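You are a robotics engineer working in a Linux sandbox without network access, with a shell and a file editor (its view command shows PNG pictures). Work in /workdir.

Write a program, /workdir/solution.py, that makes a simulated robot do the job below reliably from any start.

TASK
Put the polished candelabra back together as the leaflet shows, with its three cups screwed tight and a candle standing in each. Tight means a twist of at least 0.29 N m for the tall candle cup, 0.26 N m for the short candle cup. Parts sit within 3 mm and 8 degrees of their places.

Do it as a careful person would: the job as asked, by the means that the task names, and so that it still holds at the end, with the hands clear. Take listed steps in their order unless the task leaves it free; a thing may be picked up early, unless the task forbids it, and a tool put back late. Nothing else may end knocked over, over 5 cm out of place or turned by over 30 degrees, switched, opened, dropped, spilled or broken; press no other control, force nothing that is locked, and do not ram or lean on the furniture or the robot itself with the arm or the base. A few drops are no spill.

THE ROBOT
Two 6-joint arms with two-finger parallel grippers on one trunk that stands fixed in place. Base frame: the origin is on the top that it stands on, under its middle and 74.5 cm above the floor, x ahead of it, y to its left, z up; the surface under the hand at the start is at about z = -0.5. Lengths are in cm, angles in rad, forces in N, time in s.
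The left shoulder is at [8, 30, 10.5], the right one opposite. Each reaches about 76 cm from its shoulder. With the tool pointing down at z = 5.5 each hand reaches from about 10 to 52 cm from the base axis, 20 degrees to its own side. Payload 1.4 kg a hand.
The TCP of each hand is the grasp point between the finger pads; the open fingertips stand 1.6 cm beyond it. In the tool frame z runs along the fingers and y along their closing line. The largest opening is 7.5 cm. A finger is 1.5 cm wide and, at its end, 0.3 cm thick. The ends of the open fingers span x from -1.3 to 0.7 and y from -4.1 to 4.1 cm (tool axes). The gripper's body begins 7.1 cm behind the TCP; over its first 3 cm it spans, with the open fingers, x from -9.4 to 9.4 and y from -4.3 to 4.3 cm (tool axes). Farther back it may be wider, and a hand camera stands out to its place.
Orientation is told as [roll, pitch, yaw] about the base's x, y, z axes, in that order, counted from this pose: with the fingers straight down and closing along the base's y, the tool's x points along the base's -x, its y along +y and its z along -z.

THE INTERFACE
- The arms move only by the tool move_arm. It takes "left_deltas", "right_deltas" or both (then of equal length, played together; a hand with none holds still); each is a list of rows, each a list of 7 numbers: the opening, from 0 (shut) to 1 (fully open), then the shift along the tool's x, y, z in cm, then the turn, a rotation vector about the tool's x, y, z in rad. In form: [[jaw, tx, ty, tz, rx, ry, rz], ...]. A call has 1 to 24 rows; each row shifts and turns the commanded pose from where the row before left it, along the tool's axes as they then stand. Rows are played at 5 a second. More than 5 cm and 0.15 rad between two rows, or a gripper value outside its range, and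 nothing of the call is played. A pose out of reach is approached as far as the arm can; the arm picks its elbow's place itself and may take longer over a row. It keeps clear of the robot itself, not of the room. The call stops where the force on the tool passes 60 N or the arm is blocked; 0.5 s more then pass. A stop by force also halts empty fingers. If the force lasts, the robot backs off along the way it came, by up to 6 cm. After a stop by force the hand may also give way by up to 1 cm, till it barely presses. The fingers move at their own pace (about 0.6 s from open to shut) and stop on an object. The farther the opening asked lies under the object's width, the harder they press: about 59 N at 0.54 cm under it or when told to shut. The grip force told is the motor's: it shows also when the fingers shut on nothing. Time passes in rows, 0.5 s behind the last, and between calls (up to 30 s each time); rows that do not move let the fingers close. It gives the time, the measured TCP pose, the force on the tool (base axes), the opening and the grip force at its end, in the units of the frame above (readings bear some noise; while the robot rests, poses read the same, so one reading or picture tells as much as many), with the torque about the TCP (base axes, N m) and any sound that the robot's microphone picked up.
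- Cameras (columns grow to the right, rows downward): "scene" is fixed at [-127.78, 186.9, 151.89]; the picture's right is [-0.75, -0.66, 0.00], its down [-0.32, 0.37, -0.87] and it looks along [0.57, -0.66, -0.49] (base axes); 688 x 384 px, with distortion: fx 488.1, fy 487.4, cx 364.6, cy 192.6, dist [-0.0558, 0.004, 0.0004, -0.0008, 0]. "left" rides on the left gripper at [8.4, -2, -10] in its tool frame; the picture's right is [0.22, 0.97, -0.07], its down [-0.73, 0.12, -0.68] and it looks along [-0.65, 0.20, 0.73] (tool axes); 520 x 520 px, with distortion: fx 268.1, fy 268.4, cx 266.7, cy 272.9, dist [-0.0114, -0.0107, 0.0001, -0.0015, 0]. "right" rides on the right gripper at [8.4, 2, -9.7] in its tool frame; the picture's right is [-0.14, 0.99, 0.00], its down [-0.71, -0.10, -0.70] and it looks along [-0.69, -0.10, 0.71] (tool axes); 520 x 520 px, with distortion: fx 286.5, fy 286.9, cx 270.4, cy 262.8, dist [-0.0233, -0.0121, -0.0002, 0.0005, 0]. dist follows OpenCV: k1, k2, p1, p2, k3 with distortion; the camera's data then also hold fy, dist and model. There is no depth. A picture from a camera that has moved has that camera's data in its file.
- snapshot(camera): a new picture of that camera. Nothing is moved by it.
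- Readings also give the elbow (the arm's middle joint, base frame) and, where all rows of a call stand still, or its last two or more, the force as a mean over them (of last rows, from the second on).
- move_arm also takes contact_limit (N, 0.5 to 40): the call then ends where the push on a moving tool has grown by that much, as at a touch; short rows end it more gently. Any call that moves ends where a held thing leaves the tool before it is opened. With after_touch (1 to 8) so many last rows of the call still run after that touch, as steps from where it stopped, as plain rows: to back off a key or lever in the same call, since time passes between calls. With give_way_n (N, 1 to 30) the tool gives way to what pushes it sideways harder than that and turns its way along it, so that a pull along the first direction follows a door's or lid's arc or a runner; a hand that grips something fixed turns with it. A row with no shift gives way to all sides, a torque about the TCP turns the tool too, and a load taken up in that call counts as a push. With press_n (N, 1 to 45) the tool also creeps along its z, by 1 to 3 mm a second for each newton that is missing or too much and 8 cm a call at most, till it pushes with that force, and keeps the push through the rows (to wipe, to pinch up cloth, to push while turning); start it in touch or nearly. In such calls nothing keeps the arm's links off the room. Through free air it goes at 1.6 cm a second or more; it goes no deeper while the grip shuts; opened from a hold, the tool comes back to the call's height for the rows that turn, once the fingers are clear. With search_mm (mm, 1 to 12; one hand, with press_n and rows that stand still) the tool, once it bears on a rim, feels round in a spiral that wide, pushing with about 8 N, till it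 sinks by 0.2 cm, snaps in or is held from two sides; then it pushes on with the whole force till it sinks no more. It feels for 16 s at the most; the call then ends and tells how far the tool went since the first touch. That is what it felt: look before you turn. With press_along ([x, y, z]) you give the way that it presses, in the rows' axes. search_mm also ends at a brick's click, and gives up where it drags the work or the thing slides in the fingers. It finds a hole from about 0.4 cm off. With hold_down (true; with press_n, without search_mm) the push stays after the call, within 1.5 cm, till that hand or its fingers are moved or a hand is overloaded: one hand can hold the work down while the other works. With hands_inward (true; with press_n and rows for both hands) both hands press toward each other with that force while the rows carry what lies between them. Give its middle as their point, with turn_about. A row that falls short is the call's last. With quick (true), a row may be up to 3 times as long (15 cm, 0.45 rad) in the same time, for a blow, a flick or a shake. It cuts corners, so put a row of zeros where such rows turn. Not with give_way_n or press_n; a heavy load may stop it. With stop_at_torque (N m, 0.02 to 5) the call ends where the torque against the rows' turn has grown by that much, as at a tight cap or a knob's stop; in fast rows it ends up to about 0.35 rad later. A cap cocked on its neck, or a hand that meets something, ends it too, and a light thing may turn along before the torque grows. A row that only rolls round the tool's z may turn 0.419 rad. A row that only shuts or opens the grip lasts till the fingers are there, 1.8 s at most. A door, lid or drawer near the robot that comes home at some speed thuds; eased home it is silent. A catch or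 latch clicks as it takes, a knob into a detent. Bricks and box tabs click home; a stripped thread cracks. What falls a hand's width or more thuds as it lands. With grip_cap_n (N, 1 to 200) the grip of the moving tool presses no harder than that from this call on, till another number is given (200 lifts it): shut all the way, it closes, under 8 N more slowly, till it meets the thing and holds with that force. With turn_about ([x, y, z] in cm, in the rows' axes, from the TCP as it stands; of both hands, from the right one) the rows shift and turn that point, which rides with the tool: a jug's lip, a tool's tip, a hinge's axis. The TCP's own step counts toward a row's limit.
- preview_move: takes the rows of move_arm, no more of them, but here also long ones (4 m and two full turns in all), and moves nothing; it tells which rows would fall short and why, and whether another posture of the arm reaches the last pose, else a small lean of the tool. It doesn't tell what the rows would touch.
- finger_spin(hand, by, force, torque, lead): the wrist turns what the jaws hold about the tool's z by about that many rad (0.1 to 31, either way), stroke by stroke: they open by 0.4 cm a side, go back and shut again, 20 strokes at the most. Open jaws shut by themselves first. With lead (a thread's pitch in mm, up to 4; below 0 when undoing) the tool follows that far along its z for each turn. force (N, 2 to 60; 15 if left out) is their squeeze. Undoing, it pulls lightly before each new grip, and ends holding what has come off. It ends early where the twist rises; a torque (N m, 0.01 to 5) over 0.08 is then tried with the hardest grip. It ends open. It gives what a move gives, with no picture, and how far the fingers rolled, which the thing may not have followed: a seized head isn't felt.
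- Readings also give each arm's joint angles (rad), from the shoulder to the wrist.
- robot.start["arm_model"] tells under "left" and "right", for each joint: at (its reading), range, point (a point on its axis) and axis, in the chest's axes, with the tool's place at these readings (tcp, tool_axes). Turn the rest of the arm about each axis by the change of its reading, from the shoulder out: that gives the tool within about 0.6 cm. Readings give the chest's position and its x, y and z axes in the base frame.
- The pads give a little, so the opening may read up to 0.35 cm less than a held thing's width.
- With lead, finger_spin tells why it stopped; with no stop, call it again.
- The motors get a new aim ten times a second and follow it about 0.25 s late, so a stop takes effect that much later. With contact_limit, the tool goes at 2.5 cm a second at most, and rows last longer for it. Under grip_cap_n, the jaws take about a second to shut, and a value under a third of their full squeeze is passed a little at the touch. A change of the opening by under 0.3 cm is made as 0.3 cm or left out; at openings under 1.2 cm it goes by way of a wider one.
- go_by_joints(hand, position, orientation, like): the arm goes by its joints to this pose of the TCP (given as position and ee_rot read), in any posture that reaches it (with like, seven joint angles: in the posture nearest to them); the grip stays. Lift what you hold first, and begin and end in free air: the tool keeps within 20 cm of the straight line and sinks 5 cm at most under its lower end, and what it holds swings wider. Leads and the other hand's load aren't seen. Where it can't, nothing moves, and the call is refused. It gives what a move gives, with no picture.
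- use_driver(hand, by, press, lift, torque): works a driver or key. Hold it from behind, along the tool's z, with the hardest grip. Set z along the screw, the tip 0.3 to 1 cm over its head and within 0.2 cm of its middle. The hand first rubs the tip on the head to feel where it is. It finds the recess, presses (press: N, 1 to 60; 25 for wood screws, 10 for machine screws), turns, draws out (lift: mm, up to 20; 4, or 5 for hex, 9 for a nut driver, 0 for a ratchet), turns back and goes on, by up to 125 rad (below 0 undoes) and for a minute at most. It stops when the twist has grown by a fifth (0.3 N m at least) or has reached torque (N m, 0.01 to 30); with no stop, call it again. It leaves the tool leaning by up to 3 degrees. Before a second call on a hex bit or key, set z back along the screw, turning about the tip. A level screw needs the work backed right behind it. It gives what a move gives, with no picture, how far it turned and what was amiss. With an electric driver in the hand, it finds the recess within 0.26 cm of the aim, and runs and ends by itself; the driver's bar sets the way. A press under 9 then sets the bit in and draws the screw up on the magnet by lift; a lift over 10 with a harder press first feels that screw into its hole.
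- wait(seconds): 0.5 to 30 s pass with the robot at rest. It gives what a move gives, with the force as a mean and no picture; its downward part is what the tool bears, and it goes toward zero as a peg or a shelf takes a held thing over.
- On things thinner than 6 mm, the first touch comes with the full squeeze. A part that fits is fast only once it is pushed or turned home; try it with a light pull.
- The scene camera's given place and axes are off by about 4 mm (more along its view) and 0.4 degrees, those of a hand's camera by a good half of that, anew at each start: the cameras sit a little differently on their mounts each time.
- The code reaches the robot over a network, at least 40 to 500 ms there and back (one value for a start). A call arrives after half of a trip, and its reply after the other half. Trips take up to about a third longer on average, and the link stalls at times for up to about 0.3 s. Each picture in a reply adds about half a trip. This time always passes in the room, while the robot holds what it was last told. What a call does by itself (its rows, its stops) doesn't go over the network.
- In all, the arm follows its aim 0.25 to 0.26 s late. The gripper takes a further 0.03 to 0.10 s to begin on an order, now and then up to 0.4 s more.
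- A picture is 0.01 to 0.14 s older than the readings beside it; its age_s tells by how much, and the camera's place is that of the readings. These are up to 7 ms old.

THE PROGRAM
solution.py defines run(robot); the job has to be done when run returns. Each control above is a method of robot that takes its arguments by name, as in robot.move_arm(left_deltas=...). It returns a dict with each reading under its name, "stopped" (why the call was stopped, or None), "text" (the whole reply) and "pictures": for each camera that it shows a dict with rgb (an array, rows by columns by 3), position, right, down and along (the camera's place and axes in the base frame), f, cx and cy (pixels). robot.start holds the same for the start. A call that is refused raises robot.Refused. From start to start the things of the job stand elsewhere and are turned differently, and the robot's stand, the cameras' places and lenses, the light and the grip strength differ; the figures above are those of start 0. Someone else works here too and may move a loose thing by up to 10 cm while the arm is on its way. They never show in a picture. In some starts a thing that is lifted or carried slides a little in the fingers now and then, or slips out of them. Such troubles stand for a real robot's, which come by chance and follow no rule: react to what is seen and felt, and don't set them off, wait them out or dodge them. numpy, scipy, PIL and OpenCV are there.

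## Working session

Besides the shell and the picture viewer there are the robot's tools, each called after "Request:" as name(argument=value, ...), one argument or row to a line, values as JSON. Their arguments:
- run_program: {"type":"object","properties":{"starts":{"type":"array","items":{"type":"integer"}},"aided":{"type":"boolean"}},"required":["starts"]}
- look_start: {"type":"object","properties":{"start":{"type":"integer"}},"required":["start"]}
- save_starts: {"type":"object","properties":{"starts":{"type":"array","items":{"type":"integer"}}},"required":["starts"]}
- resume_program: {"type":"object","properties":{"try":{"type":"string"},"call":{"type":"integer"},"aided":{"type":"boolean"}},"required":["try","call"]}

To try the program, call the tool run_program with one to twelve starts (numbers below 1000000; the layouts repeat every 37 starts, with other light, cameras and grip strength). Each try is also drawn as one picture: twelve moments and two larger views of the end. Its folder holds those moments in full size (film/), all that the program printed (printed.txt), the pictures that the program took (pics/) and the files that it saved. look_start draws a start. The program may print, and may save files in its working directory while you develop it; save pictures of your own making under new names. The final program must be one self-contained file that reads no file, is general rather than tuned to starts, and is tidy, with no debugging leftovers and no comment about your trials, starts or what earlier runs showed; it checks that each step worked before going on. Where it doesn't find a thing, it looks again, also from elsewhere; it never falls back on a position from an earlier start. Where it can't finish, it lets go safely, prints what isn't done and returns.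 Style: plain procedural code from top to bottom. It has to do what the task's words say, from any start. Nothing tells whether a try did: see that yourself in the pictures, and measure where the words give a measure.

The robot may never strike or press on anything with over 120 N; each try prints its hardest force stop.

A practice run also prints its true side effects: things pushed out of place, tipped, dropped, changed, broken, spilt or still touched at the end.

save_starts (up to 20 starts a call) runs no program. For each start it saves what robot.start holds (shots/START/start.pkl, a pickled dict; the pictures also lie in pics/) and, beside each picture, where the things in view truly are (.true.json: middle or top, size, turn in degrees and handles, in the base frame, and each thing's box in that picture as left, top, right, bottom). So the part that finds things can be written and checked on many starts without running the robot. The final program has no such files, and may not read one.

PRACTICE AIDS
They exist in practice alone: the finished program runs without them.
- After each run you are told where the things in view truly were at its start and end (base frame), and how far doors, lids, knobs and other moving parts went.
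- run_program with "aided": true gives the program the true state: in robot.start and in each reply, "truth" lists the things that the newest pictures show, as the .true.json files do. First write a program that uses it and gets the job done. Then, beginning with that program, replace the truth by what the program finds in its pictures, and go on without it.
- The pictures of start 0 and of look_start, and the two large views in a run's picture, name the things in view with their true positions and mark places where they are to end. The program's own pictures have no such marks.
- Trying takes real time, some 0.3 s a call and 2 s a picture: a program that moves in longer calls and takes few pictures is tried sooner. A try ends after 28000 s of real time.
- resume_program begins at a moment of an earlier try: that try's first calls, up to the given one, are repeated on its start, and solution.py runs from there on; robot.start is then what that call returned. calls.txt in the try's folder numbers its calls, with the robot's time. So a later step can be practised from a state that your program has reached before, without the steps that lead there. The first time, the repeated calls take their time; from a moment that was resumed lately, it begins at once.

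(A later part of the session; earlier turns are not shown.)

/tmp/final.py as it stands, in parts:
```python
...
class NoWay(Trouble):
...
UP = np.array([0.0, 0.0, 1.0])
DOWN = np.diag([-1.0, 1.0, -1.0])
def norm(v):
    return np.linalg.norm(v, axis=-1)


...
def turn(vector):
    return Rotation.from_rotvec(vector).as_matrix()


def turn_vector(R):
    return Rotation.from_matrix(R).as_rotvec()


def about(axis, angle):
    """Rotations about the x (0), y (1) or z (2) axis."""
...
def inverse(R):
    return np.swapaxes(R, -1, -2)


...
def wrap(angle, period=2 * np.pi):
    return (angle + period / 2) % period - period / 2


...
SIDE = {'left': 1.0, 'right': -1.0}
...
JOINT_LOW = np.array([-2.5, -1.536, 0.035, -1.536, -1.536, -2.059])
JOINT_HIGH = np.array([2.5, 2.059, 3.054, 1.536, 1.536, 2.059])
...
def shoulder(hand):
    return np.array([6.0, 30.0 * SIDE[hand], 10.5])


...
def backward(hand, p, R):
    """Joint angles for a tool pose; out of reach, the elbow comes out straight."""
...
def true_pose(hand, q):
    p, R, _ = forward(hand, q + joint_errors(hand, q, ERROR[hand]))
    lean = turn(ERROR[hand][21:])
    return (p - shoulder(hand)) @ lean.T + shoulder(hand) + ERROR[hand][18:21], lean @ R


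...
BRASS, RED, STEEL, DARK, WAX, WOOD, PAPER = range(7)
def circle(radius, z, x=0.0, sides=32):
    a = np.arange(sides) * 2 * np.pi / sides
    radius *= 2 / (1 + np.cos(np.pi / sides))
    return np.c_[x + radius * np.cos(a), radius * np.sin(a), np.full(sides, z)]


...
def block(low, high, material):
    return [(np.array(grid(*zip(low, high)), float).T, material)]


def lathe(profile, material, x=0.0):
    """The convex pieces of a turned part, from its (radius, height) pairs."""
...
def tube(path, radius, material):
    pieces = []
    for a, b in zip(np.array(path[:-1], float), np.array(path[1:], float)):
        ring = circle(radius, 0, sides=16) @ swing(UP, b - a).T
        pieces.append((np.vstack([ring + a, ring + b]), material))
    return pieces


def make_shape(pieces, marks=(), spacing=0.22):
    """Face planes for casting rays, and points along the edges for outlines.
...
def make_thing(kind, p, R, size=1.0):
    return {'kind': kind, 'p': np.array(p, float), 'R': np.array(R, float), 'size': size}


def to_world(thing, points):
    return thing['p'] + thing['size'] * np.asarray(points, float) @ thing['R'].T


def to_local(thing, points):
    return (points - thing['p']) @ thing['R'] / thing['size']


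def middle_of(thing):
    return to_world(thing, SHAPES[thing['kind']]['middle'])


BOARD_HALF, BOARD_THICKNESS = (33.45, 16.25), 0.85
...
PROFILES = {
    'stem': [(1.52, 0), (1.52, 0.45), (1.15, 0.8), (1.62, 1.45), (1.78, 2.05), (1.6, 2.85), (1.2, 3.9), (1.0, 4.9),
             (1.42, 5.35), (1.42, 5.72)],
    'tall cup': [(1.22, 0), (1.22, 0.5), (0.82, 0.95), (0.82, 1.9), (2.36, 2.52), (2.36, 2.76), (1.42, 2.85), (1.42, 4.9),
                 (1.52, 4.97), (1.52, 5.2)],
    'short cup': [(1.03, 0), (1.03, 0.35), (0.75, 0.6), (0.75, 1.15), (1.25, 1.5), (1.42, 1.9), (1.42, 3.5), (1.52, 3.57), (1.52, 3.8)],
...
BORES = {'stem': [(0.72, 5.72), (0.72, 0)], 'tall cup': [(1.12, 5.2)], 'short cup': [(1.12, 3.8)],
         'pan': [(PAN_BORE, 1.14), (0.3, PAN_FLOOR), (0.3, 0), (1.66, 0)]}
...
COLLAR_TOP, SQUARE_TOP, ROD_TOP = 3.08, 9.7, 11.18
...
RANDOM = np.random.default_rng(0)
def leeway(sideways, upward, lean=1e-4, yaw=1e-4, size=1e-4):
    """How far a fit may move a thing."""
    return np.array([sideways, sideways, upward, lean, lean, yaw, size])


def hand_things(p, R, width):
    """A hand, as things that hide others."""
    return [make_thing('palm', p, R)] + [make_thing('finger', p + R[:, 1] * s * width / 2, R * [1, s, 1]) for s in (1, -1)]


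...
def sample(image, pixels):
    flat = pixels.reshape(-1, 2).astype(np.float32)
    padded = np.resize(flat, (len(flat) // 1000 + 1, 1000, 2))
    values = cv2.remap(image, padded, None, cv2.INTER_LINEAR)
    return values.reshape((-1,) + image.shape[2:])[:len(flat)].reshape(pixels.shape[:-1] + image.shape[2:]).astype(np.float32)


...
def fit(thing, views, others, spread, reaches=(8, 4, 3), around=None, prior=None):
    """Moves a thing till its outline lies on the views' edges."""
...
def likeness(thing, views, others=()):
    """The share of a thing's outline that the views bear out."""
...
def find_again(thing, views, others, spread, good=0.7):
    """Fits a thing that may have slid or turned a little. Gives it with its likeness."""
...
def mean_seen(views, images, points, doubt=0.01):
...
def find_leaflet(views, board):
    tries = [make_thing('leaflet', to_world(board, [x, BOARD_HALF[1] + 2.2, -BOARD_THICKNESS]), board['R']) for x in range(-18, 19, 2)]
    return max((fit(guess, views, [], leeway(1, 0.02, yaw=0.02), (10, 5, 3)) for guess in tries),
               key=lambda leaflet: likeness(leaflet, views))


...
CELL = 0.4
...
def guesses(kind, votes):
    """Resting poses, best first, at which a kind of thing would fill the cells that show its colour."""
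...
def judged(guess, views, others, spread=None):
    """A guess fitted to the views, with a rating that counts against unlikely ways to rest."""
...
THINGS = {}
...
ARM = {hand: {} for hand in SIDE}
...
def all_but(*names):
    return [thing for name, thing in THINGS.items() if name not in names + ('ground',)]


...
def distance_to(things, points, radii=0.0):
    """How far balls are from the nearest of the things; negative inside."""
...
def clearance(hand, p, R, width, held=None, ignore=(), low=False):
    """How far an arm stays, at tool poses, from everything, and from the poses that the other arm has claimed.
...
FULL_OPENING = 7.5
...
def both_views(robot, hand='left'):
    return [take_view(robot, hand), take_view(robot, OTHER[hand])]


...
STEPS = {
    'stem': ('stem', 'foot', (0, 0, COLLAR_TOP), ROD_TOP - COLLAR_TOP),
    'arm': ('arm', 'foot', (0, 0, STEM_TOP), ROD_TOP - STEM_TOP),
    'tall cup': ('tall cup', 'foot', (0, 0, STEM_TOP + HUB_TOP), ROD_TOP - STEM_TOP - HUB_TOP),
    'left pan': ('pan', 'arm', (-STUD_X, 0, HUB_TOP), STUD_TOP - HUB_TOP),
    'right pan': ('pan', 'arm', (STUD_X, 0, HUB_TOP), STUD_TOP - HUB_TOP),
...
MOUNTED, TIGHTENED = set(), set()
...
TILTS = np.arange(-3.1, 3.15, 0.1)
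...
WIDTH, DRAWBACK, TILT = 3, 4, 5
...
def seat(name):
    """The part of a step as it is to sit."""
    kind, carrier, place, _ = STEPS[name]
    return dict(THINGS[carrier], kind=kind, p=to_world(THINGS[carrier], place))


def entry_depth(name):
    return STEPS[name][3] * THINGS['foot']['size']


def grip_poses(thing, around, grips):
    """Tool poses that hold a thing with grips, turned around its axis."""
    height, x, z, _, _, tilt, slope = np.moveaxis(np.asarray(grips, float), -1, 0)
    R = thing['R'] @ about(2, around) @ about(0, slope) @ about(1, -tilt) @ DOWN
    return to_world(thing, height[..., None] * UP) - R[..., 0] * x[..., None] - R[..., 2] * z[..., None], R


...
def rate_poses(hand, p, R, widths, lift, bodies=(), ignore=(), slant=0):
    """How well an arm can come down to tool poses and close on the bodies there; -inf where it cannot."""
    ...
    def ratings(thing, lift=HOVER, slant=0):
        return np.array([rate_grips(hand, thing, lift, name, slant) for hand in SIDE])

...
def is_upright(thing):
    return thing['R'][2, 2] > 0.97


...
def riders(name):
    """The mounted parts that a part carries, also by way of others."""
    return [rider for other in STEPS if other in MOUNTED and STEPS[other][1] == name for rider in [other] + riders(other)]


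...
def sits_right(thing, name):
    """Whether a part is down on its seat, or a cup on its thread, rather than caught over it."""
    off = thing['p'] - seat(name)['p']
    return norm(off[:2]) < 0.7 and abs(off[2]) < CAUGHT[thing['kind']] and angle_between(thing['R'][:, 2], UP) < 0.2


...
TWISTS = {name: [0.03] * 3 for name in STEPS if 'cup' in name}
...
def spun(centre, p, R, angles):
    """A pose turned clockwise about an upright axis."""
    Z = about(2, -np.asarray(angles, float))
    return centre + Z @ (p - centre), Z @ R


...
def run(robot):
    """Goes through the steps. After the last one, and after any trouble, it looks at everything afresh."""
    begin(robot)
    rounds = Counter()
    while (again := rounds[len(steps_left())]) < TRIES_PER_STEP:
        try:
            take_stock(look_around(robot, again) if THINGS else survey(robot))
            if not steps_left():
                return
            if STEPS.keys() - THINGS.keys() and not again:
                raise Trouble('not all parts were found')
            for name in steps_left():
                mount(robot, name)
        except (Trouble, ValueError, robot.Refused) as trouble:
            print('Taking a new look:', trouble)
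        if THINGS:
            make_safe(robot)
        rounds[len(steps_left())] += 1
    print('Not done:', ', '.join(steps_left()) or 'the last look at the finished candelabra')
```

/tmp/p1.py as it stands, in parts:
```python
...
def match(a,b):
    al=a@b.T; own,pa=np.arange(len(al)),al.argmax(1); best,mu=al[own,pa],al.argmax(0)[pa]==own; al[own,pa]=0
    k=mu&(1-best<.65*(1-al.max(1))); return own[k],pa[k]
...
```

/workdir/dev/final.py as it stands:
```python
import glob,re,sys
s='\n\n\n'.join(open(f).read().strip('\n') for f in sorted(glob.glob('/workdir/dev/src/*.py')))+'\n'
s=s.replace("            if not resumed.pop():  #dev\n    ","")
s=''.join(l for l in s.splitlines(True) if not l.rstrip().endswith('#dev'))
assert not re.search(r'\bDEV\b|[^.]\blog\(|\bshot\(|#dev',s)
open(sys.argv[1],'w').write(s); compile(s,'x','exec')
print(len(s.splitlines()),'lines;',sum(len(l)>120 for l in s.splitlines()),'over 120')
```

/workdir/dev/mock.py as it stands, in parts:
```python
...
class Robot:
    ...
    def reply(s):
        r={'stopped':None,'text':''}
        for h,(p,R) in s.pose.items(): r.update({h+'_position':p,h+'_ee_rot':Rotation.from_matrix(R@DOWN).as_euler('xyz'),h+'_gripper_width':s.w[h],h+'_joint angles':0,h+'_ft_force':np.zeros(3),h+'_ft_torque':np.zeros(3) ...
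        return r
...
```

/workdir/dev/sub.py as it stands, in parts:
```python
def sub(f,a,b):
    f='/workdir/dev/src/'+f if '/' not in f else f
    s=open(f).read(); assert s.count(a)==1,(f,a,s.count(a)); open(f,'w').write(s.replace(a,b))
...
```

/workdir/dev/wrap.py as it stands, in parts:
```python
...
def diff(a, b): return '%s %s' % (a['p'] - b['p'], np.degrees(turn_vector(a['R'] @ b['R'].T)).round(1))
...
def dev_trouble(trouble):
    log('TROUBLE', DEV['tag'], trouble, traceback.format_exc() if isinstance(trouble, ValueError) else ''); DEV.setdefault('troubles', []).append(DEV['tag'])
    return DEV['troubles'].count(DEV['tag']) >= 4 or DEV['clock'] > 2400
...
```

```bash
cd /workdir/dev; cp -r src /tmp/src029; cat > /tmp/new.txt <<'E'
@d6-8
'tall cup': [(1.22, 0), (1.22, 0.5), (0.82, 0.95), (0.82, 1.9), (2.36, 2.52), (2.36, 2.76), (1.42, 2.85),
             (1.42, 4.9), (1.52, 4.97), (1.52, 5.2)],
'short cup': [(1.03, 0), (1.03, 0.35), (0.75, 0.6), (0.75, 1.15), (1.25, 1.5), (1.42, 1.9), (1.42, 3.5),
              (1.52, 3.57), (1.52, 3.8)],
@d14
SHAPES = {kind: make_shape(lathe(PROFILES[kind], BRASS), [(circle(*ring), BRASS) for ring in rings])
          for kind, rings in BORES.items()}
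@d24
+ block((-0.47, -0.47, COLLAR_TOP), (0.47, 0.47, SQUARE_TOP), STEEL)
+ lathe([(0.37, SQUARE_TOP), (0.37, ROD_TOP)], STEEL))
@d27
SCROLL = np.array([[x, 1.6 * np.sin(2 * np.pi * (x - 1.15) / 6.4), 0.55]
                   for x in (1.3, 2, 2.5, 3, 3.5, 5.2, 5.7, 6.2, 6.7, 7.4)])
@d36
block((-33.45, -16.25, -9), (33.45, 16.25, 0), WOOD) + block((-99, -99, -30), (99, 99, -BOARD_THICKNESS), WOOD),
spacing=50)
@d43-44

# The robot's own stand and hands.
SHAPES['mast'] = make_shape(
    lathe([(5.6, 0), (5.4, 7), (3.7, 8), (3.3, 12)], DARK) + tube([(0, 0, 10), (-4, 0, 45)], 2.2, DARK), spacing=50)
@d48-55
FINGERTIP = np.array([[0.7, 0, 1.5], [-0.5, 0, 1.5], [0.7, 0.3, 1.5], [-0.5, 0.3, 1.5], [0.7, 0.8, -1.2],
                      [-3.0, 0.7, -1.2], [0.7, 0.2, -6.0], [0.7, 1.2, -6.0], [-7.5, 0.2, -6.0], [-7.5, 1.2, -6.0]])
FINGER_BACK = np.array([[0.7, 0.1, -1.2], [0.7, 0.8, -1.2], [-2.5, 0.5, -1.2], [0.7, 2.4, -5.2], [0.7, 2.4, -7.3],
                        [0.7, 0.3, -7.3], [-4.0, 2.4, -7.3], [-4.0, 0.3, -7.3]])
SHAPES['finger'] = make_shape(
    [(FINGERTIP, DARK), (FINGER_BACK, DARK)] + block((-9.4, 0.2, -6.0), (-5.0, 1.4, -4.5), DARK), spacing=3)
SHAPES['palm'] = make_shape(
    block((-9.4, -4.4, -10), (0.9, 4.4, -6.3), DARK) + tube([(-4.4, 0, -10), (-4.4, 0, -20)], 3.6, DARK)
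    + tube([(-2, 0, -11.5), (9, 0, -11.5)], 1.5, DARK), spacing=3)
@d56
@e14
fingers = [make_thing('finger', p + R[:, 1] * s * width / 2, R * [1, s, 1]) for s in (1, -1)]
return [make_thing('palm', p, R)] + fingers
@e46
values = values.reshape((-1,) + image.shape[2:])[:len(flat)]
return values.reshape(pixels.shape[:-1] + image.shape[2:]).astype(np.float32)
@e80
"""The points of a thing's outline that a view shows, with their normals and the contrast in hue across them."""
@e146
gone = np.r_[pivot - middle_of(start), turn_vector(thing['R'] @ start['R'].T),
             thing['size'] / start['size'] - 1]
@e152
x = np.linalg.solve(J.T @ (J * w[:, None]) + np.diag(trust),
                    J.T @ (w * (pull @ offsets) / mass) - trust * gone)
@e153-154
R, growth = turn(x[3:6]), 1 + x[6]
thing.update(p=pivot + x[:3] + growth * R @ (thing['p'] - pivot), R=R @ thing['R'], size=growth * thing['size'])
@e166
inside, outside = (sample(view['hues'], edge['pixels'] + k * edge['normals']) / 255 for k in (-1.5, 3))
@e182
seen = [A @ (fit(thing, [view], others, spread, reaches, (point, radius))['p'] - thing['p'])
        for A, view in zip(across, views)]
@f33-34
along, across, _ = np.moveaxis(to_local(board, top), -1, 0)
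table = ((np.abs(along) > 35) | (across < -18)) & (np.abs(along) < 43) & (across < 14) & (x > 11)
@f58
tries = [make_thing('leaflet', to_world(board, [x, BOARD_HALF[1] + 2.2, -BOARD_THICKNESS]), board['R'])
         for x in range(-18, 19, 2)]
@f64-65
RESTS = {'stem': (0, 96, 180), 'tall cup': (0, 66, 110, 180), 'short cup': (0, 82, 180), 'pan': (0, 180),
         'arm': (0, 139), 'candle': (0, 90), 'foot': (0,)}
@f73-75
if kind == 'foot':
    return list(about(2, np.arange(4) * np.pi / 8))
return [about(2, yaw) @ about(1, np.radians(lean)) for lean in RESTS[kind]
        for yaw in np.radians(np.arange(0, 360 if lean % 180 else 1, 11.25 if kind == 'candle' else 22.5))]
@f108
along, across, _ = np.moveaxis(to_local(THINGS['board'], floor), -1, 0)
table = (floor[..., 0] > -3) & (floor[..., 0] < 66) & (np.abs(along - 8) < 55) & (np.abs(across) < 37)
@f113
cells = floor[where] + level * CELL * UP
votes[where, level] = mean_seen(views, [view[colour] for view in views], cells, 0.5) / 255
@f123
on_table, on_board = cells[beyond > -0.5], cells[beyond < 2]
cells = np.vstack([np.insert(on_table, 2, 1, axis=1), np.insert(on_board, 2, 3, axis=1)])
@f128
starts = (cells @ strides)[:, None]
fill = np.array([[votes.take(starts + np.rint(to_world(thing, points) / CELL).astype(int) @ strides).mean(1)
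@f150
tries = [judged(guess, views, others, leeway(1.5, 1.5, 0.5, 0.5)) for _, guess in tries[:count]]
tries.sort(key=worth)
@f161
sunk = -distance_to([THINGS['ground']], points).min()
afloat = distance_to([THINGS['ground']] + others, points).min()
@f201
best = islice(guesses(kind, votes[colour]), 5 * len(missing) + 15)
candidates += [judged(guess, views, known + found) for guess in best]
@g10
STAND = [make_thing('plinth', shoulder(hand) * [1, 1, 0], np.eye(3)) for hand in SIDE]
STAND.append(make_thing('mast', [0, 0, 0], np.eye(3)))
@g73
return np.concatenate([[]] + [clearance(hand, p[k:k + 150], R[k:k + 150], width, held, ignore, low)
                              for k in range(0, len(p), 150)])
@g103
shifts, turns = np.diff(p, axis=0), turn_vector(R[1:] @ inverse(R[:-1]))
excess = max(norm(shifts).max() / step, norm(turns).max() / step_turn)
@g119
drawn_back = p + RANDOM.normal(size=(count // 5, 2, 3)) * 4 + 4 * (UP - R[..., 2])
retreats = backward(hand, drawn_back, R).reshape(-1, 6)
@g123
nodes = np.vstack([corners[2:], retreats, nodes])
nodes = np.clip(nodes, JOINT_LOW + [0.1, 0.1, 0.6, 0.1, 0.15, 0.05], JOINT_HIGH - 0.1)
@h16-17
return {hand + '_deltas': [np.r_[opening / FULL_OPENING, (p - last_p) @ last_R, turn_vector(last_R.T @ R)].tolist()
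                           for (last_p, last_R), (p, R) in zip(poses, poses[1:])]}
@h164
screens = hand_things(other['p'], other['R'], other['width']) + all_but(*ignore) + [THINGS['ground']]
@h170
between = arm['q'] + share * (goals[straight] - arm['q'])
straight[straight] = clearance(hand, *true_pose(hand, between), FULL_OPENING) > 1.9
@i22
# a drawback, the tilt about the closing line (0 is along the axis; more brings the camera down) and that line's slope.
@i24-25
ACROSS = {'stem': [(2.2, -0.1, 0.4, 3.5, 0)],
          'arm': [(0.95, 0.15, 1.0, 2.7, 0)],
          'arm end': [(0.75, 0.15, 1.0, 2.7, 0)],
          'tall cup': [(4.5, -0.25, 0.6, 2.9, 0), (2.65, -0.1, 0.4, 4.7, 0.4)],
          'pan': [(0.95, 0.15, 1.0, 5.0, 0)],
@i28-29
LENGTHWISE = {'stem': (2.86, 0, 0.8, 5.72, 0.4), 'tall cup': (2.6, 0, 0.8, 5.2, 0.4),
              'short cup': (1.9, 0, 0.8, 3.8, 0.4), 'arm': (0.56, 0, 1.3, 1.3, 0.4)}
@i57
"""A way for open fingers to slide past what lies between them: the steepest, or one slanted back along them."""
@i91
p, R = grip_poses(thing, around, grips[k])
rating = rate_poses(hand, p, R, grips[k, WIDTH] * thing['size'], lift, [body], [name], slant)
@i96
"""Ways to set a thing on roomy spots of the board: upright, lying, or on an edge from where it tips upright."""
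@i119
"""The hand, turn, grip and way out for a part, and where to set it down first if no grip serves its seat."""
@i129
at_seat = ratings(seat(name), entry_depth(name) + 2).max(2)
spots, onward = [None], [at_seat - 0.8 * awkward - 8 * np.maximum(awkward - 0.5, 0)]
@j100
rating = np.max([rate_poses(hand, p + short * UP, R, ARM[hand]['width'], lift - short) - 9 * short
                 for short in (0, 0.6, 1.5)], 0)
@j142
bears = pushes[-1] - np.median(pushes) > (3.5 if height < 0.5 else 6)
if reply['stopped'] or behind > (0.15 if bears else 0.55):
@j161
spread = leeway(0.8, 0.05, 0.01 if is_upright(goal) else 0.08, 0.3)
thing, rating = find_again(goal, both_views(robot, hand), all_but(), spread)
@j177
leans = turn(RANDOM.normal(size=(3000, 3)) * [0.4, 0.7, 0])
turns = about(2, RANDOM.uniform(0, 2 * np.pi, len(leans))) @ leans @ DOWN
@k12
carried = [other for other in STEPS if other in MOUNTED and STEPS[other][1] == name]
return [rider for other in carried for rider in [other] + riders(other)]
@k16-18
thing, load = THINGS[name], [THINGS[rider] for rider in riders(name)]
return dict(thing, load=[dict(part, p=to_local(thing, part['p']), R=thing['R'].T @ part['R']) for part in load])
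@k80
"""Lowers the held part onto its seat, or a cup onto its thread. Where it catches, lifts it and tries anew."""
@k153
merit = (steps >= 3) * 99 + steps - 15 * np.abs(TILTS[:, None] - 0.85)
k, first = np.unravel_index(merit.argmax(), merit.shape)
@k188
moment = np.cross(arm['p'] - centre, reply[hand + '_ft_force']) / 100
TWISTS[name].append(reply[hand + '_ft_torque'][2] + moment[2])
@k200
rating = rate_poses(hand, *spun(centre, arm['p'], arm['R'], angles), arm['width'], 3, ignore=[name])
free = np.cumprod(rating > -2.2).sum()
@k227
"""Screws a cup down till it feels tight in two grips running, while the other hand steadies the candelabra."""
@l4-6
SURVEY = [[-0.12, -0.56, 1.98, 1.3, 0.4, 1.48], [0.52, 0.56, 1.17, 1.35, -1.0, 1.71],
          [-0.21, -0.23, 2.09, 1.12, -1.1, 1.68], [0.55, -0.37, 2.35, 0.2, -0.82, 1.4],
          [0.58, 0.29, 1.53, 1.38, -1.13, 0.0], [1.12, 0.02, 1.47, 1.25, -0.1, -0.99],
          [1.41, -0.24, 2.15, 1.13, 0.95, -1.57], [-0.16, -0.33, 1.87, 1.42, 0.12, -1.78]]
@l31
foot=dict(board, kind='foot'), leaflet=find_leaflet(views, board),
mast=make_thing('mast', [0, 0, table], np.eye(3)))
@l58
"""New views all over the table. The more often it looks again, the more they differ and the farther they go."""
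@l89
"""Sees whether the parts that nothing holds down still sit right, and whether the next one does already."""
@l99
least = 0.65 if name in doubtful else 0.42
if likeness(thing, nearest, all_but(name)) < least or not sits_right(thing, name):
@l113
likely += [dict(seat(name), p=seat(name)['p'] + height * UP)
           for name in wanted[:1] for height in (0.2, 1.0, entry_depth(name))]
E
cat > /tmp/w.py <<'E'
import glob,re
F={f[4]:(f,open(f).read().split('\n')) for f in glob.glob('src/*.py')}
for b in re.split(r'^@',open('/tmp/new.txt').read(),flags=re.M)[:0:-1]:
    h,*new=b.rstrip('\n').split('\n'); L=F[h[0]][1]; a,*z=map(int,h[1:].split('-')); z=z[0] if z else a
    ind=re.match(' *',L[a-1])[0]; L[a-1:z]=[ind+l if l else '' for l in new]
for f,L in F.values(): open(f,'w').write('\n'.join(L))
E
python3 /tmp/w.py; cat > /tmp/e.py <<'E'
exec(open('/workdir/dev/sub.py').read())
sub('l_run.py',"except (Trouble, ValueError, robot.Refused) as trouble:","except (Trouble, robot.Refused, ValueError, LookupError, cv2.error) as trouble:")
sub('/workdir/dev/wrap.py',"if isinstance(trouble, ValueError)","if not isinstance(trouble, Trouble)")
E
python3 /tmp/e.py; python3 final.py /tmp/final.py; sed -n 38,66p src/d_models.py | cut -c1-90; export OMP_NUM_THREADS=1; P=1 python3 t10.py 029_start23 | tail -1; python3 mock.py 0;  cat /tmp/o1 /tmp/o2 | grep -v 's$' | cut -c1-260; ./mk.sh main.py
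```

```text
2035 lines; 0 over 120

SHAPES['ground'] = make_shape(
    block((-33.45, -16.25, -9), (33.45, 16.25, 0), WOOD) + block((-99, -99, -30), (99, 99,
    spacing=50)
SHAPES['leaflet'] = make_shape(
    [(np.array([[x, y, z] for x in (-21, 21) for y, z in ((0, 0.45), (15.0, 26.6), (19.3, 

# The hands keep out of these zones beside the board, where other things lie and stand.
SHAPES['fence'] = make_shape(block((42, -32, -1), (80, 3, 6.5), WOOD) + block((-99, -60, -
                             + block((-99, -60, 30), (-64, 60, 60), WOOD), spacing=50)

# The robot's own stand and hands.
SHAPES['mast'] = make_shape(
    lathe([(5.6, 0), (5.4, 7), (3.7, 8), (3.3, 12)], DARK) + tube([(0, 0, 10), (-4, 0, 45)
SHAPES['plate'] = make_shape(block((-3.75, -11, 0), (3.75, 11, 1.1), DARK), spacing=0.5)
SHAPES['plinth'] = make_shape(block((-3.75, -11, -2), (3.75, 11, 5.3), DARK), spacing=50)
SHAPES['column'] = make_shape(tube([(0, 0, 0), (0, 0, 12)], 4.3, DARK), spacing=50)
FINGERTIP = np.array([[0.7, 0, 1.5], [-0.5, 0, 1.5], [0.7, 0.3, 1.5], [-0.5, 0.3, 1.5], [0
                      [-3.0, 0.7, -1.2], [0.7, 0.2, -6.0], [0.7, 1.2, -6.0], [-7.5, 0.2, -
FINGER_BACK = np.array([[0.7, 0.1, -1.2], [0.7, 0.8, -1.2], [-2.5, 0.5, -1.2], [0.7, 2.4, 
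                        [0.7, 0.3, -7.3], [-4.0, 2.4, -7.3], [-4.0, 0.3, -7.3]])
SHAPES['finger'] = make_shape(
    [(FINGERTIP, DARK), (FINGER_BACK, DARK)] + block((-9.4, 0.2, -6.0), (-5.0, 1.4, -4.5),
SHAPES['palm'] = make_shape(
    block((-9.4, -4.4, -10), (0.9, 4.4, -6.3), DARK) + tube([(-4.4, 0, -10), (-4.4, 0, -20
    + tube([(-2, 0, -11.5), (9, 0, -11.5)], 1.5, DARK), spacing=3)

sste l 0.6 -1.0 | aarm l 0.6 -3.5 | tcup r 0.6 -0.0 | SCREW l t0.8 span 1.9 hold -1.2 | lpan r 0.4 -1.1 | rpan r 0.0 -2.3 via[23.  4.] | lcup l 1.1 -1.5 | SCREW l t0.8 span 2.3 hold 0.3 | rcup r -0.6 -2.6 via[ 31. -35.] | SCREW r t0.8 span 2.3 hold 1.1 | lcan r 0.6 -0.1 | mcan r 0.6 -0.1 | rcan r 0.6 -0.0
0 | [36. 25.] | -101 | 16s
8 | [39.  9.] | -79 | 36s | left cup plan -7.2 here -4.2
24 | [33.  1.] | -88 | 12s | FAIL left cup: the short cup had to be pushed free ['fetch']
44 | [30. 38.] | -89 | 18s | arm watch 29.9 0.85 0.16
86 | [31. 24.] | -94 | 36s | stem plan -7.3 here -4.8
13 | [38. 22.] | -103 | 25s | arm watch 15.4 -0.93 0.36
35 | [34. 39.] | -102 | 45s | arm watch 30.1 0.64 0.27 | right pan watch 28.6 0.71 0.28
ok 0.5
```

Request:
run_program(
  starts=[23,37001,37002,37004,37007,37008,37012],
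  aided=true,
)

```text
start 23: the program ran to its end; ended at 1408 s after 1132 calls; force stops 0; side effects: none; picture: runs/030_start23/film.png
truly, at the start (base frame, cm): turned stem middle [17.6, -11.6, 2.0], turned -176.0 degrees; scrolled arm middle [42.7, 13.3, 1.2], turned 111.0 degrees; short striped candle middle [48.9, -26.8, 5.7], turned 155.0 degrees; drip pan middle [46.6, -13.7, 0.6], turned -152.0 degrees; short striped candle middle [49.9, -31.9, 5.7], turned -102.0 degrees; drip pan middle [41.6, -20.5, 0.6], turned -75.0 degrees; short striped candle middle [50.8, -37.0, 5.7], turned -14.0 degrees; tall candle cup middle [29.4, -39.4, 2.6], turned 138.0 degrees; short candle cup middle [19.6, 16.3, 1.4], turned 1.0 degrees; short candle cup middle [40.0, -37.7, 1.4], turned -61.0 degrees; yellow t-shirt middle [37.3, -68.9, 1.4], its own corners (two of the hem, then the upper outer ends) [[32.8, -72.1, -0.5], [37.6, -68.2, -0.6], [41.6, -74.3, -0.7], [30.8, -58.4, -0.6]], the middle of its top edge [41.1, -64.6, -0.6], 22% lying open; candelabra foot middle [36.1, -10.0, 5.6], turned -79.0 degrees; green project board middle [36.1, -10.0, 0.8], turned -79.0 degrees
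truly, at the end (base frame, cm): turned stem middle [36.3, -9.8, 5.9], turned -163.0 degrees; scrolled arm middle [36.3, -9.8, 9.9], turned 98.0 degrees; short striped candle middle [35.1, -1.6, 17.5], turned -103.0 degrees; drip pan middle [35.1, -1.6, 10.4], turned -115.0 degrees; short striped candle middle [36.2, -9.8, 18.5], turned -70.0 degrees; drip pan middle [37.4, -18.1, 10.4], turned -154.0 degrees; short striped candle middle [37.3, -18.1, 17.5], turned 17.0 degrees; tall candle cup middle [36.3, -9.8, 12.4], turned -95.0 degrees; short candle cup middle [35.1, -1.6, 12.0], turned -89.0 degrees; short candle cup middle [37.4, -18.1, 12.0], turned -28.0 degrees
truly, parts that move: citrus press lever turns from 0 (shut) to 62 (open) degrees: -0 at the start, -0 to -0 on the way, -0 at the end
Taking a new look: a move was stopped: stopped in row 6 (right hand): the held thing left the tool; the commanded pose is now the measured one

start 37001: the program ran to its end; ended at 2254 s after 1272 calls; force stops 0; side effects: none; picture: runs/030_start37001/film.png
truly, at the start (base frame, cm): turned stem middle [13.3, 3.0, 2.4], turned -30.0 degrees; scrolled arm middle [42.1, 18.7, 1.5], turned 91.0 degrees; short striped candle middle [45.4, -19.0, 6.2], turned 138.0 degrees; drip pan middle [33.7, 14.6, 0.9], turned -55.0 degrees; short striped candle middle [45.8, -24.4, 6.2], turned 138.0 degrees; drip pan middle [42.5, -10.3, 0.9], turned 161.0 degrees; short striped candle middle [46.3, -29.7, 6.2], turned -164.0 degrees; tall candle cup middle [29.3, -33.1, 3.0], turned -105.0 degrees; short candle cup middle [17.3, 23.3, 1.7], turned -10.0 degrees; short candle cup middle [13.8, -21.0, 0.9], turned 22.0 degrees; green project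 board middle [33.9, -0.5, 1.1], turned -85.0 degrees; candelabra foot middle [33.9, -0.5, 6.0], turned -85.0 degrees; yellow t-shirt middle [29.3, -59.2, 1.7], its own corners (two of the hem, then the upper outer ends) [[24.5, -62.0, -0.2], [29.7, -58.6, -0.4], [33.2, -65.1, -0.4], [23.9, -48.2, -0.4]], the middle of its top edge [33.6, -55.3, -0.3], 22% lying open; candelabra leaflet middle [62.2, 2.5, 12.7], turned -85.0 degrees
truly, at the end (base frame, cm): turned stem middle [31.6, 0.2, 6.4], turned -83.0 degrees; scrolled arm middle [31.6, 0.1, 10.5], turned 94.0 degrees; short striped candle middle [31.7, 0.1, 19.7], turned 12.0 degrees; drip pan middle [31.1, 8.6, 11.0], turned -5.0 degrees; short striped candle middle [31.0, 8.6, 18.6], turned -160.0 degrees; drip pan middle [32.2, -8.5, 11.0], turned 131.0 degrees; short striped candle middle [32.2, -8.5, 18.6], turned -17.0 degrees; tall candle cup middle [31.6, 0.1, 13.4], turned -113.0 degrees; short candle cup middle [31.0, 8.6, 13.0], turned -131.0 degrees; short candle cup middle [32.2, -8.5, 13.0], turned 72.0 degrees
truly, parts that move: citrus press lever turns from 0 (shut) to 62 (open) degrees: 3.1 at the start, 3.1 to 3.1 on the way, 3.1 at the end
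Taking a new look: dropped
Taking a new look: dropped
Taking a new look: dropped
Taking a new look: dropped
Taking a new look: dropped
Taking a new look: the candle did not stay as it was put
Taking a new look: dropped
Taking a new look: dropped
Taking a new look: the foot of the candelabra is not to be seen

start 37002: the program ran to its end; ended at 1903 s after 1188 calls; force stops 0; side effects: none; picture: runs/030_start37002/film.png
truly, at the start (base frame, cm): turned stem middle [10.2, 7.8, 2.5], turned -57.0 degrees; scrolled arm middle [42.3, 31.9, 1.6], turned 106.0 degrees; short striped candle middle [45.1, -6.9, 6.3], turned -5.0 degrees; drip pan middle [31.2, 32.1, 1.0], turned 2.0 degrees; short striped candle middle [45.8, -12.3, 6.3], turned -87.0 degrees; drip pan middle [36.7, -1.0, 1.0], turned 167.0 degrees; short striped candle middle [46.6, -17.6, 6.3], turned -101.0 degrees; tall candle cup middle [14.4, -4.7, 2.2], turned -77.0 degrees; short candle cup middle [27.1, 21.8, 1.8], turned -20.0 degrees; short candle cup middle [32.2, -22.0, 1.8], turned 153.0 degrees; candelabra foot middle [32.5, 11.2, 6.2], turned -82.0 degrees; yellow t-shirt middle [31.0, -47.6, 1.7], its own corners (two of the hem, then the upper outer ends) [[26.3, -50.6, -0.2], [31.3, -47.0, -0.3], [35.1, -53.3, -0.4], [25.0, -36.8, -0.3]], the middle of its top edge [35.0, -43.5, -0.3], 22% lying open; green project board middle [32.5, 11.2, 1.1], turned -82.0 degrees; candelabra leaflet middle [61.3, 14.9, 12.8], turned -81.0 degrees
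truly, at the end (base frame, cm): turned stem middle [32.6, 11.2, 6.5], turned 44.0 degrees; scrolled arm middle [32.5, 11.2, 10.6], turned 99.0 degrees; short striped candle middle [31.1, 19.8, 18.9], turned -9.0 degrees; drip pan middle [31.1, 19.7, 11.2], turned -26.0 degrees; short striped candle middle [33.9, 2.6, 18.9], turned -68.0 degrees; drip pan middle [33.9, 2.7, 11.2], turned 159.0 degrees; short striped candle middle [32.6, 11.3, 20.0], turned -60.0 degrees; short candle cup middle [31.1, 19.8, 13.2], turned 41.0 degrees; short candle cup middle [33.9, 2.6, 13.2], turned 82.0 degrees
Taking a new look: dropped
Taking a new look: dropped
Taking a new look: the short cup is no longer where it was
Taking a new look: dropped
Taking a new look: dropped
Taking a new look: dropped
Taking a new look: dropped
Taking a new look: no candle was found
Taking a new look: no candle was found
Taking a new look: dropped

start 37004: the program ran to its end; ended at 1792 s after 1134 calls; force stops 0; side effects: cand candle1 is still touched; candelabra board was pushed out of place; cand cup0 was turned back after it was tightened; picture: runs/030_start37004/film.png
truly, at the start (base frame, cm): turned stem middle [12.9, 20.7, 1.1], turned 87.0 degrees; scrolled arm middle [48.8, 30.5, 1.5], turned -87.0 degrees; short striped candle middle [44.2, -10.3, 6.0], turned 140.0 degrees; drip pan middle [31.8, 22.5, 0.9], turned -110.0 degrees; short striped candle middle [44.0, -15.5, 6.0], turned 112.0 degrees; drip pan middle [35.9, -6.6, 0.9], turned 16.0 degrees; short striped candle middle [43.8, -20.6, 6.0], turned 127.0 degrees; tall candle cup middle [21.1, -5.1, 2.9], turned -67.0 degrees; short candle cup middle [21.0, 38.0, 1.7], turned -161.0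 degrees; short candle cup middle [22.1, -21.7, 1.7], turned -162.0 degrees; candelabra foot middle [35.5, 8.7, 5.8], turned -92.0 degrees; green project board middle [35.5, 8.7, 1.0], turned -92.0 degrees; yellow t-shirt middle [23.6, -48.9, 1.7], its own corners (two of the hem, then the upper outer ends) [[18.5, -51.1, -0.2], [24.0, -48.4, -0.3], [26.6, -55.2, -0.4], [19.6, -37.3, -0.4]], the middle of its top edge [28.3, -45.6, -0.3], 22% lying open; candelabra leaflet middle [63.5, 7.7, 12.8], turned -92.0 degrees
truly, at the end (base frame, cm): scrolled arm middle [27.3, 17.9, 10.9], turned -57.0 degrees; short striped candle middle [23.1, 26.1, 17.8], turned 41.0 degrees; drip pan middle [22.8, 24.8, 10.6], turned -59.0 degrees; short striped candle middle [27.6, 19.5, 19.7], turned -132.0 degrees; drip pan middle [31.9, 11.2, 12.2], turned 54.0 degrees; short striped candle middle [27.7, -15.2, 6.0], turned 152.0 degrees; tall candle cup middle [27.4, 18.3, 13.7], turned -79.0 degrees; short candle cup middle [22.9, 25.1, 12.4], turned 11.0 degrees; short candle cup middle [31.9, 11.4, 14.0], turned 134.0 degrees; candelabra foot middle [27.2, 17.3, 6.6], turned -57.0 degrees; green project board middle [26.9, 15.2, 1.0], turned -106.0 degrees; candelabra leaflet middle [63.5, 7.7, 12.8], turned -92.0 degrees
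Taking a new look: dropped
Taking a new look: dropped
Taking a new look: dropped
Taking a new look: dropped
Taking a new look: the left arm did not get where it was sent
Taking a new look: dropped
Taking a new look: dropped
Taking a new look: dropped
Taking a new look: the foot of the candelabra is not to be seen
Taking a new look: the foot of the candelabra is not to be seen
Taking a new look: the left arm did not get where it was sent
Taking a new look: the left arm did not get where it was sent
Not done: right candle

start 37007: the program ran to its end; ended at 1806 s after 916 calls; force stops 0; side effects: none; picture: runs/030_start37007/film.png
truly, at the start (base frame, cm): turned stem middle [17.6, -14.1, 3.0], turned 48.0 degrees; scrolled arm middle [36.8, 16.7, 1.2], turned -74.0 degrees; short striped candle middle [44.1, -23.0, 5.9], turned 87.0 degrees; drip pan middle [28.2, 20.9, 0.6], turned 70.0 degrees; short striped candle middle [44.5, -28.4, 5.9], turned 67.0 degrees; drip pan middle [42.5, 0.0, 0.6], turned 133.0 degrees; short striped candle middle [45.0, -33.8, 5.9], turned -125.0 degrees; tall candle cup middle [11.4, -6.6, 1.4], turned 93.0 degrees; short candle cup middle [16.9, 13.6, 1.4], turned -41.0 degrees; short candle cup middle [19.8, -30.2, 1.4], turned 172.0 degrees; green project board middle [32.5, -4.3, 0.7], turned -85.0 degrees; candelabra foot middle [32.5, -4.3, 5.8], turned -85.0 degrees; candelabra leaflet middle [60.5, -0.3, 12.4], turned -85.0 degrees; yellow t-shirt middle [27.9, -62.9, 1.3], its own corners (two of the hem, then the upper outer ends) [[23.1, -65.7, -0.6], [28.2, -62.3, -0.7], [31.7, -68.8, -0.8], [22.5, -51.9, -0.7]], the middle of its top edge [32.1, -59.0, -0.7], 22% lying open
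truly, at the end (base frame, cm): turned stem middle [32.6, -4.3, 6.1], turned 66.0 degrees; scrolled arm middle [32.5, -4.2, 10.4], turned -85.0 degrees; drip pan middle [31.7, 4.5, 10.1], turned 112.0 degrees; short striped candle middle [44.5, -28.4, 5.9], turned 67.0 degrees; drip pan middle [36.2, -12.6, 0.6], turned -55.0 degrees; short striped candle middle [45.0, -33.8, 5.9], turned -125.0 degrees; tall candle cup middle [32.5, -4.3, 13.2], turned -119.0 degrees; short candle cup middle [16.9, 13.6, 1.4], turned -41.0 degrees; short candle cup middle [19.8, -30.2, 1.4], turned 172.0 degrees; candelabra foot middle [32.5, -4.3, 5.8], turned -85.0 degrees; green project board middle [32.5, -4.3, 0.7], turned -85.0 degrees; candelabra leaflet middle [60.5, -0.3, 12.4], turned -85.0 degrees
truly, parts that move: citrus press lever turns from 0 (shut) to 62 (open) degrees: 2.9 at the start, 2.9 to 2.9 on the way, 2.9 at the end
Taking a new look: the stem is not in the fingers as it should be
Taking a new look: a move was stopped: stopped in row 6 (left hand): the held thing left the tool; the commanded pose is now the measured one
Taking a new look: dropped
Taking a new look: the pan does not sit right
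Taking a new look: the pan does not sit right
Taking a new look: dropped
Taking a new look: the pan does not sit right
Taking a new look: the pan does not sit right
Taking a new look: the pan does not sit right
Not done: right pan, left cup, right cup, left candle, middle candle, right candle

start 37008: the program ran to its end; ended at 1123 s after 587 calls; force stops 0; side effects: none; picture: runs/030_start37008/film.png
truly, at the start (base frame, cm): turned stem middle [20.9, 4.7, 3.1], turned 75.0 degrees; scrolled arm middle [42.3, 19.6, 1.4], turned 90.0 degrees; short striped candle middle [47.5, -22.3, 6.0], turned 15.0 degrees; drip pan middle [35.4, 18.1, 0.8], turned -153.0 degrees; short striped candle middle [48.0, -27.6, 6.0], turned -59.0 degrees; drip pan middle [47.7, 1.0, 0.8], turned 72.0 degrees; short striped candle middle [48.4, -32.9, 6.0], turned -39.0 degrees; tall candle cup middle [12.3, -1.4, 2.0], turned 31.0 degrees; short candle cup middle [16.3, 19.6, 1.0], turned 139.0 degrees; short candle cup middle [28.0, -10.6, 1.6], turned -57.0 degrees; green project board middle [36.3, -3.9, 1.0], turned -85.0 degrees; candelabra foot middle [36.3, -3.9, 5.9], turned -85.0 degrees; tumbler middle [25.5, 60.6, 21.4], turned 167.0 degrees; yellow t-shirt middle [31.4, -62.6, 1.6], its own corners (two of the hem, then the upper outer ends) [[26.6, -65.3, -0.3], [31.7, -62.0, -0.5], [35.2, -68.5, -0.5], [26.1, -51.5, -0.5]], the middle of its top edge [35.6, -58.7, -0.4], 22% lying open; candelabra leaflet middle [64.7, -0.8, 12.6], turned -83.0 degrees; citrus press middle [42.4, 73.2, 30.4], turned -136.0 degrees
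truly, at the end (base frame, cm): turned stem middle [36.4, -4.0, 6.2], turned 63.0 degrees; scrolled arm middle [36.4, -3.9, 10.4], turned 95.0 degrees; short striped candle middle [47.5, -22.3, 6.0], turned 15.0 degrees; drip pan middle [35.6, 4.6, 10.0], turned 170.0 degrees; short striped candle middle [48.0, -27.6, 6.0], turned -59.0 degrees; drip pan middle [47.7, 0.9, 0.8], turned 72.0 degrees; short striped candle middle [48.4, -32.9, 6.0], turned -39.0 degrees; tall candle cup middle [36.4, -4.0, 13.2], turned -3.0 degrees; short candle cup middle [16.3, 19.5, 1.0], turned 140.0 degrees; short candle cup middle [28.0, -10.6, 1.6], turned -57.0 degrees; candelabra foot middle [36.4, -4.0, 5.9], turned -85.0 degrees; green project board middle [36.4, -4.0, 1.0], turned -85.0 degrees; candelabra leaflet middle [64.7, -0.8, 12.6], turned -83.0 degrees
truly, parts that move: citrus press lever turns from 0 (shut) to 62 (open) degrees: -0 at the start, -0 to -0 on the way, -0 at the end
Taking a new look: dropped
Taking a new look: the pan does not sit right
Taking a new look: the pan does not sit right
Taking a new look: the pan does not sit right
Taking a new look: the pan does not sit right
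Not done: right pan, left cup, right cup, left candle, middle candle, right candle

start 37012: the program ran to its end; ended at 2108 s after 1200 calls; force stops 0; side effects: none; picture: runs/030_start37012/film.png
truly, at the start (base frame, cm): turned stem middle [19.9, 3.9, 3.5], turned 36.0 degrees; scrolled arm middle [44.5, 24.7, 1.8], turned -91.0 degrees; short striped candle middle [48.1, -17.4, 6.5], turned -33.0 degrees; drip pan middle [35.0, 16.6, 1.2], turned -173.0 degrees; short striped candle middle [48.9, -22.7, 6.5], turned 39.0 degrees; drip pan middle [40.7, -15.1, 1.2], turned 15.0 degrees; short striped candle middle [49.8, -28.0, 6.5], turned 156.0 degrees; tall candle cup middle [26.5, -30.8, 3.2], turned -29.0 degrees; short candle cup middle [19.3, 23.5, 2.0], turned -43.0 degrees; short candle cup middle [21.4, -24.8, 1.4], turned -92.0 degrees; yellow t-shirt middle [35.0, -58.6, 1.9], its own corners (two of the hem, then the upper outer ends) [[30.4, -61.7, 0.0], [35.3, -57.9, -0.1], [39.2, -64.1, -0.2], [28.8, -47.9, -0.1]], the middle of its top edge [38.9, -54.3, -0.1], 22% lying open; green project board middle [35.2, 0.3, 1.3], turned -81.0 degrees; candelabra foot middle [35.2, 0.3, 6.3], turned -81.0 degrees; candelabra leaflet middle [62.7, 7.2, 13.0], turned -81.0 degrees
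truly, at the end (base frame, cm): turned stem middle [33.5, 0.0, 6.7], turned 36.0 degrees; scrolled arm middle [33.4, 0.1, 10.8], turned -84.0 degrees; short striped candle middle [32.5, 8.6, 18.9], turned 111.0 degrees; drip pan middle [32.5, 8.6, 11.3], turned 165.0 degrees; short striped candle middle [33.5, 0.1, 20.1], turned -95.0 degrees; drip pan middle [34.4, -8.5, 11.3], turned -44.0 degrees; short striped candle middle [45.9, -28.6, 6.5], turned 153.0 degrees; tall candle cup middle [33.4, 0.1, 13.8], turned -22.0 degrees; short candle cup middle [32.5, 8.6, 13.3], turned 88.0 degrees; short candle cup middle [34.4, -8.5, 13.3], turned 52.0 degrees
Taking a new look: dropped
Taking a new look: dropped
Taking a new look: dropped
Taking a new look: dropped
Taking a new look: dropped
Taking a new look: dropped
Taking a new look: no candle was found
Taking a new look: no candle was found
Taking a new look: no candle was found
Taking a new look: dropped
Taking a new look: no candle was found
Not done: right candle
```

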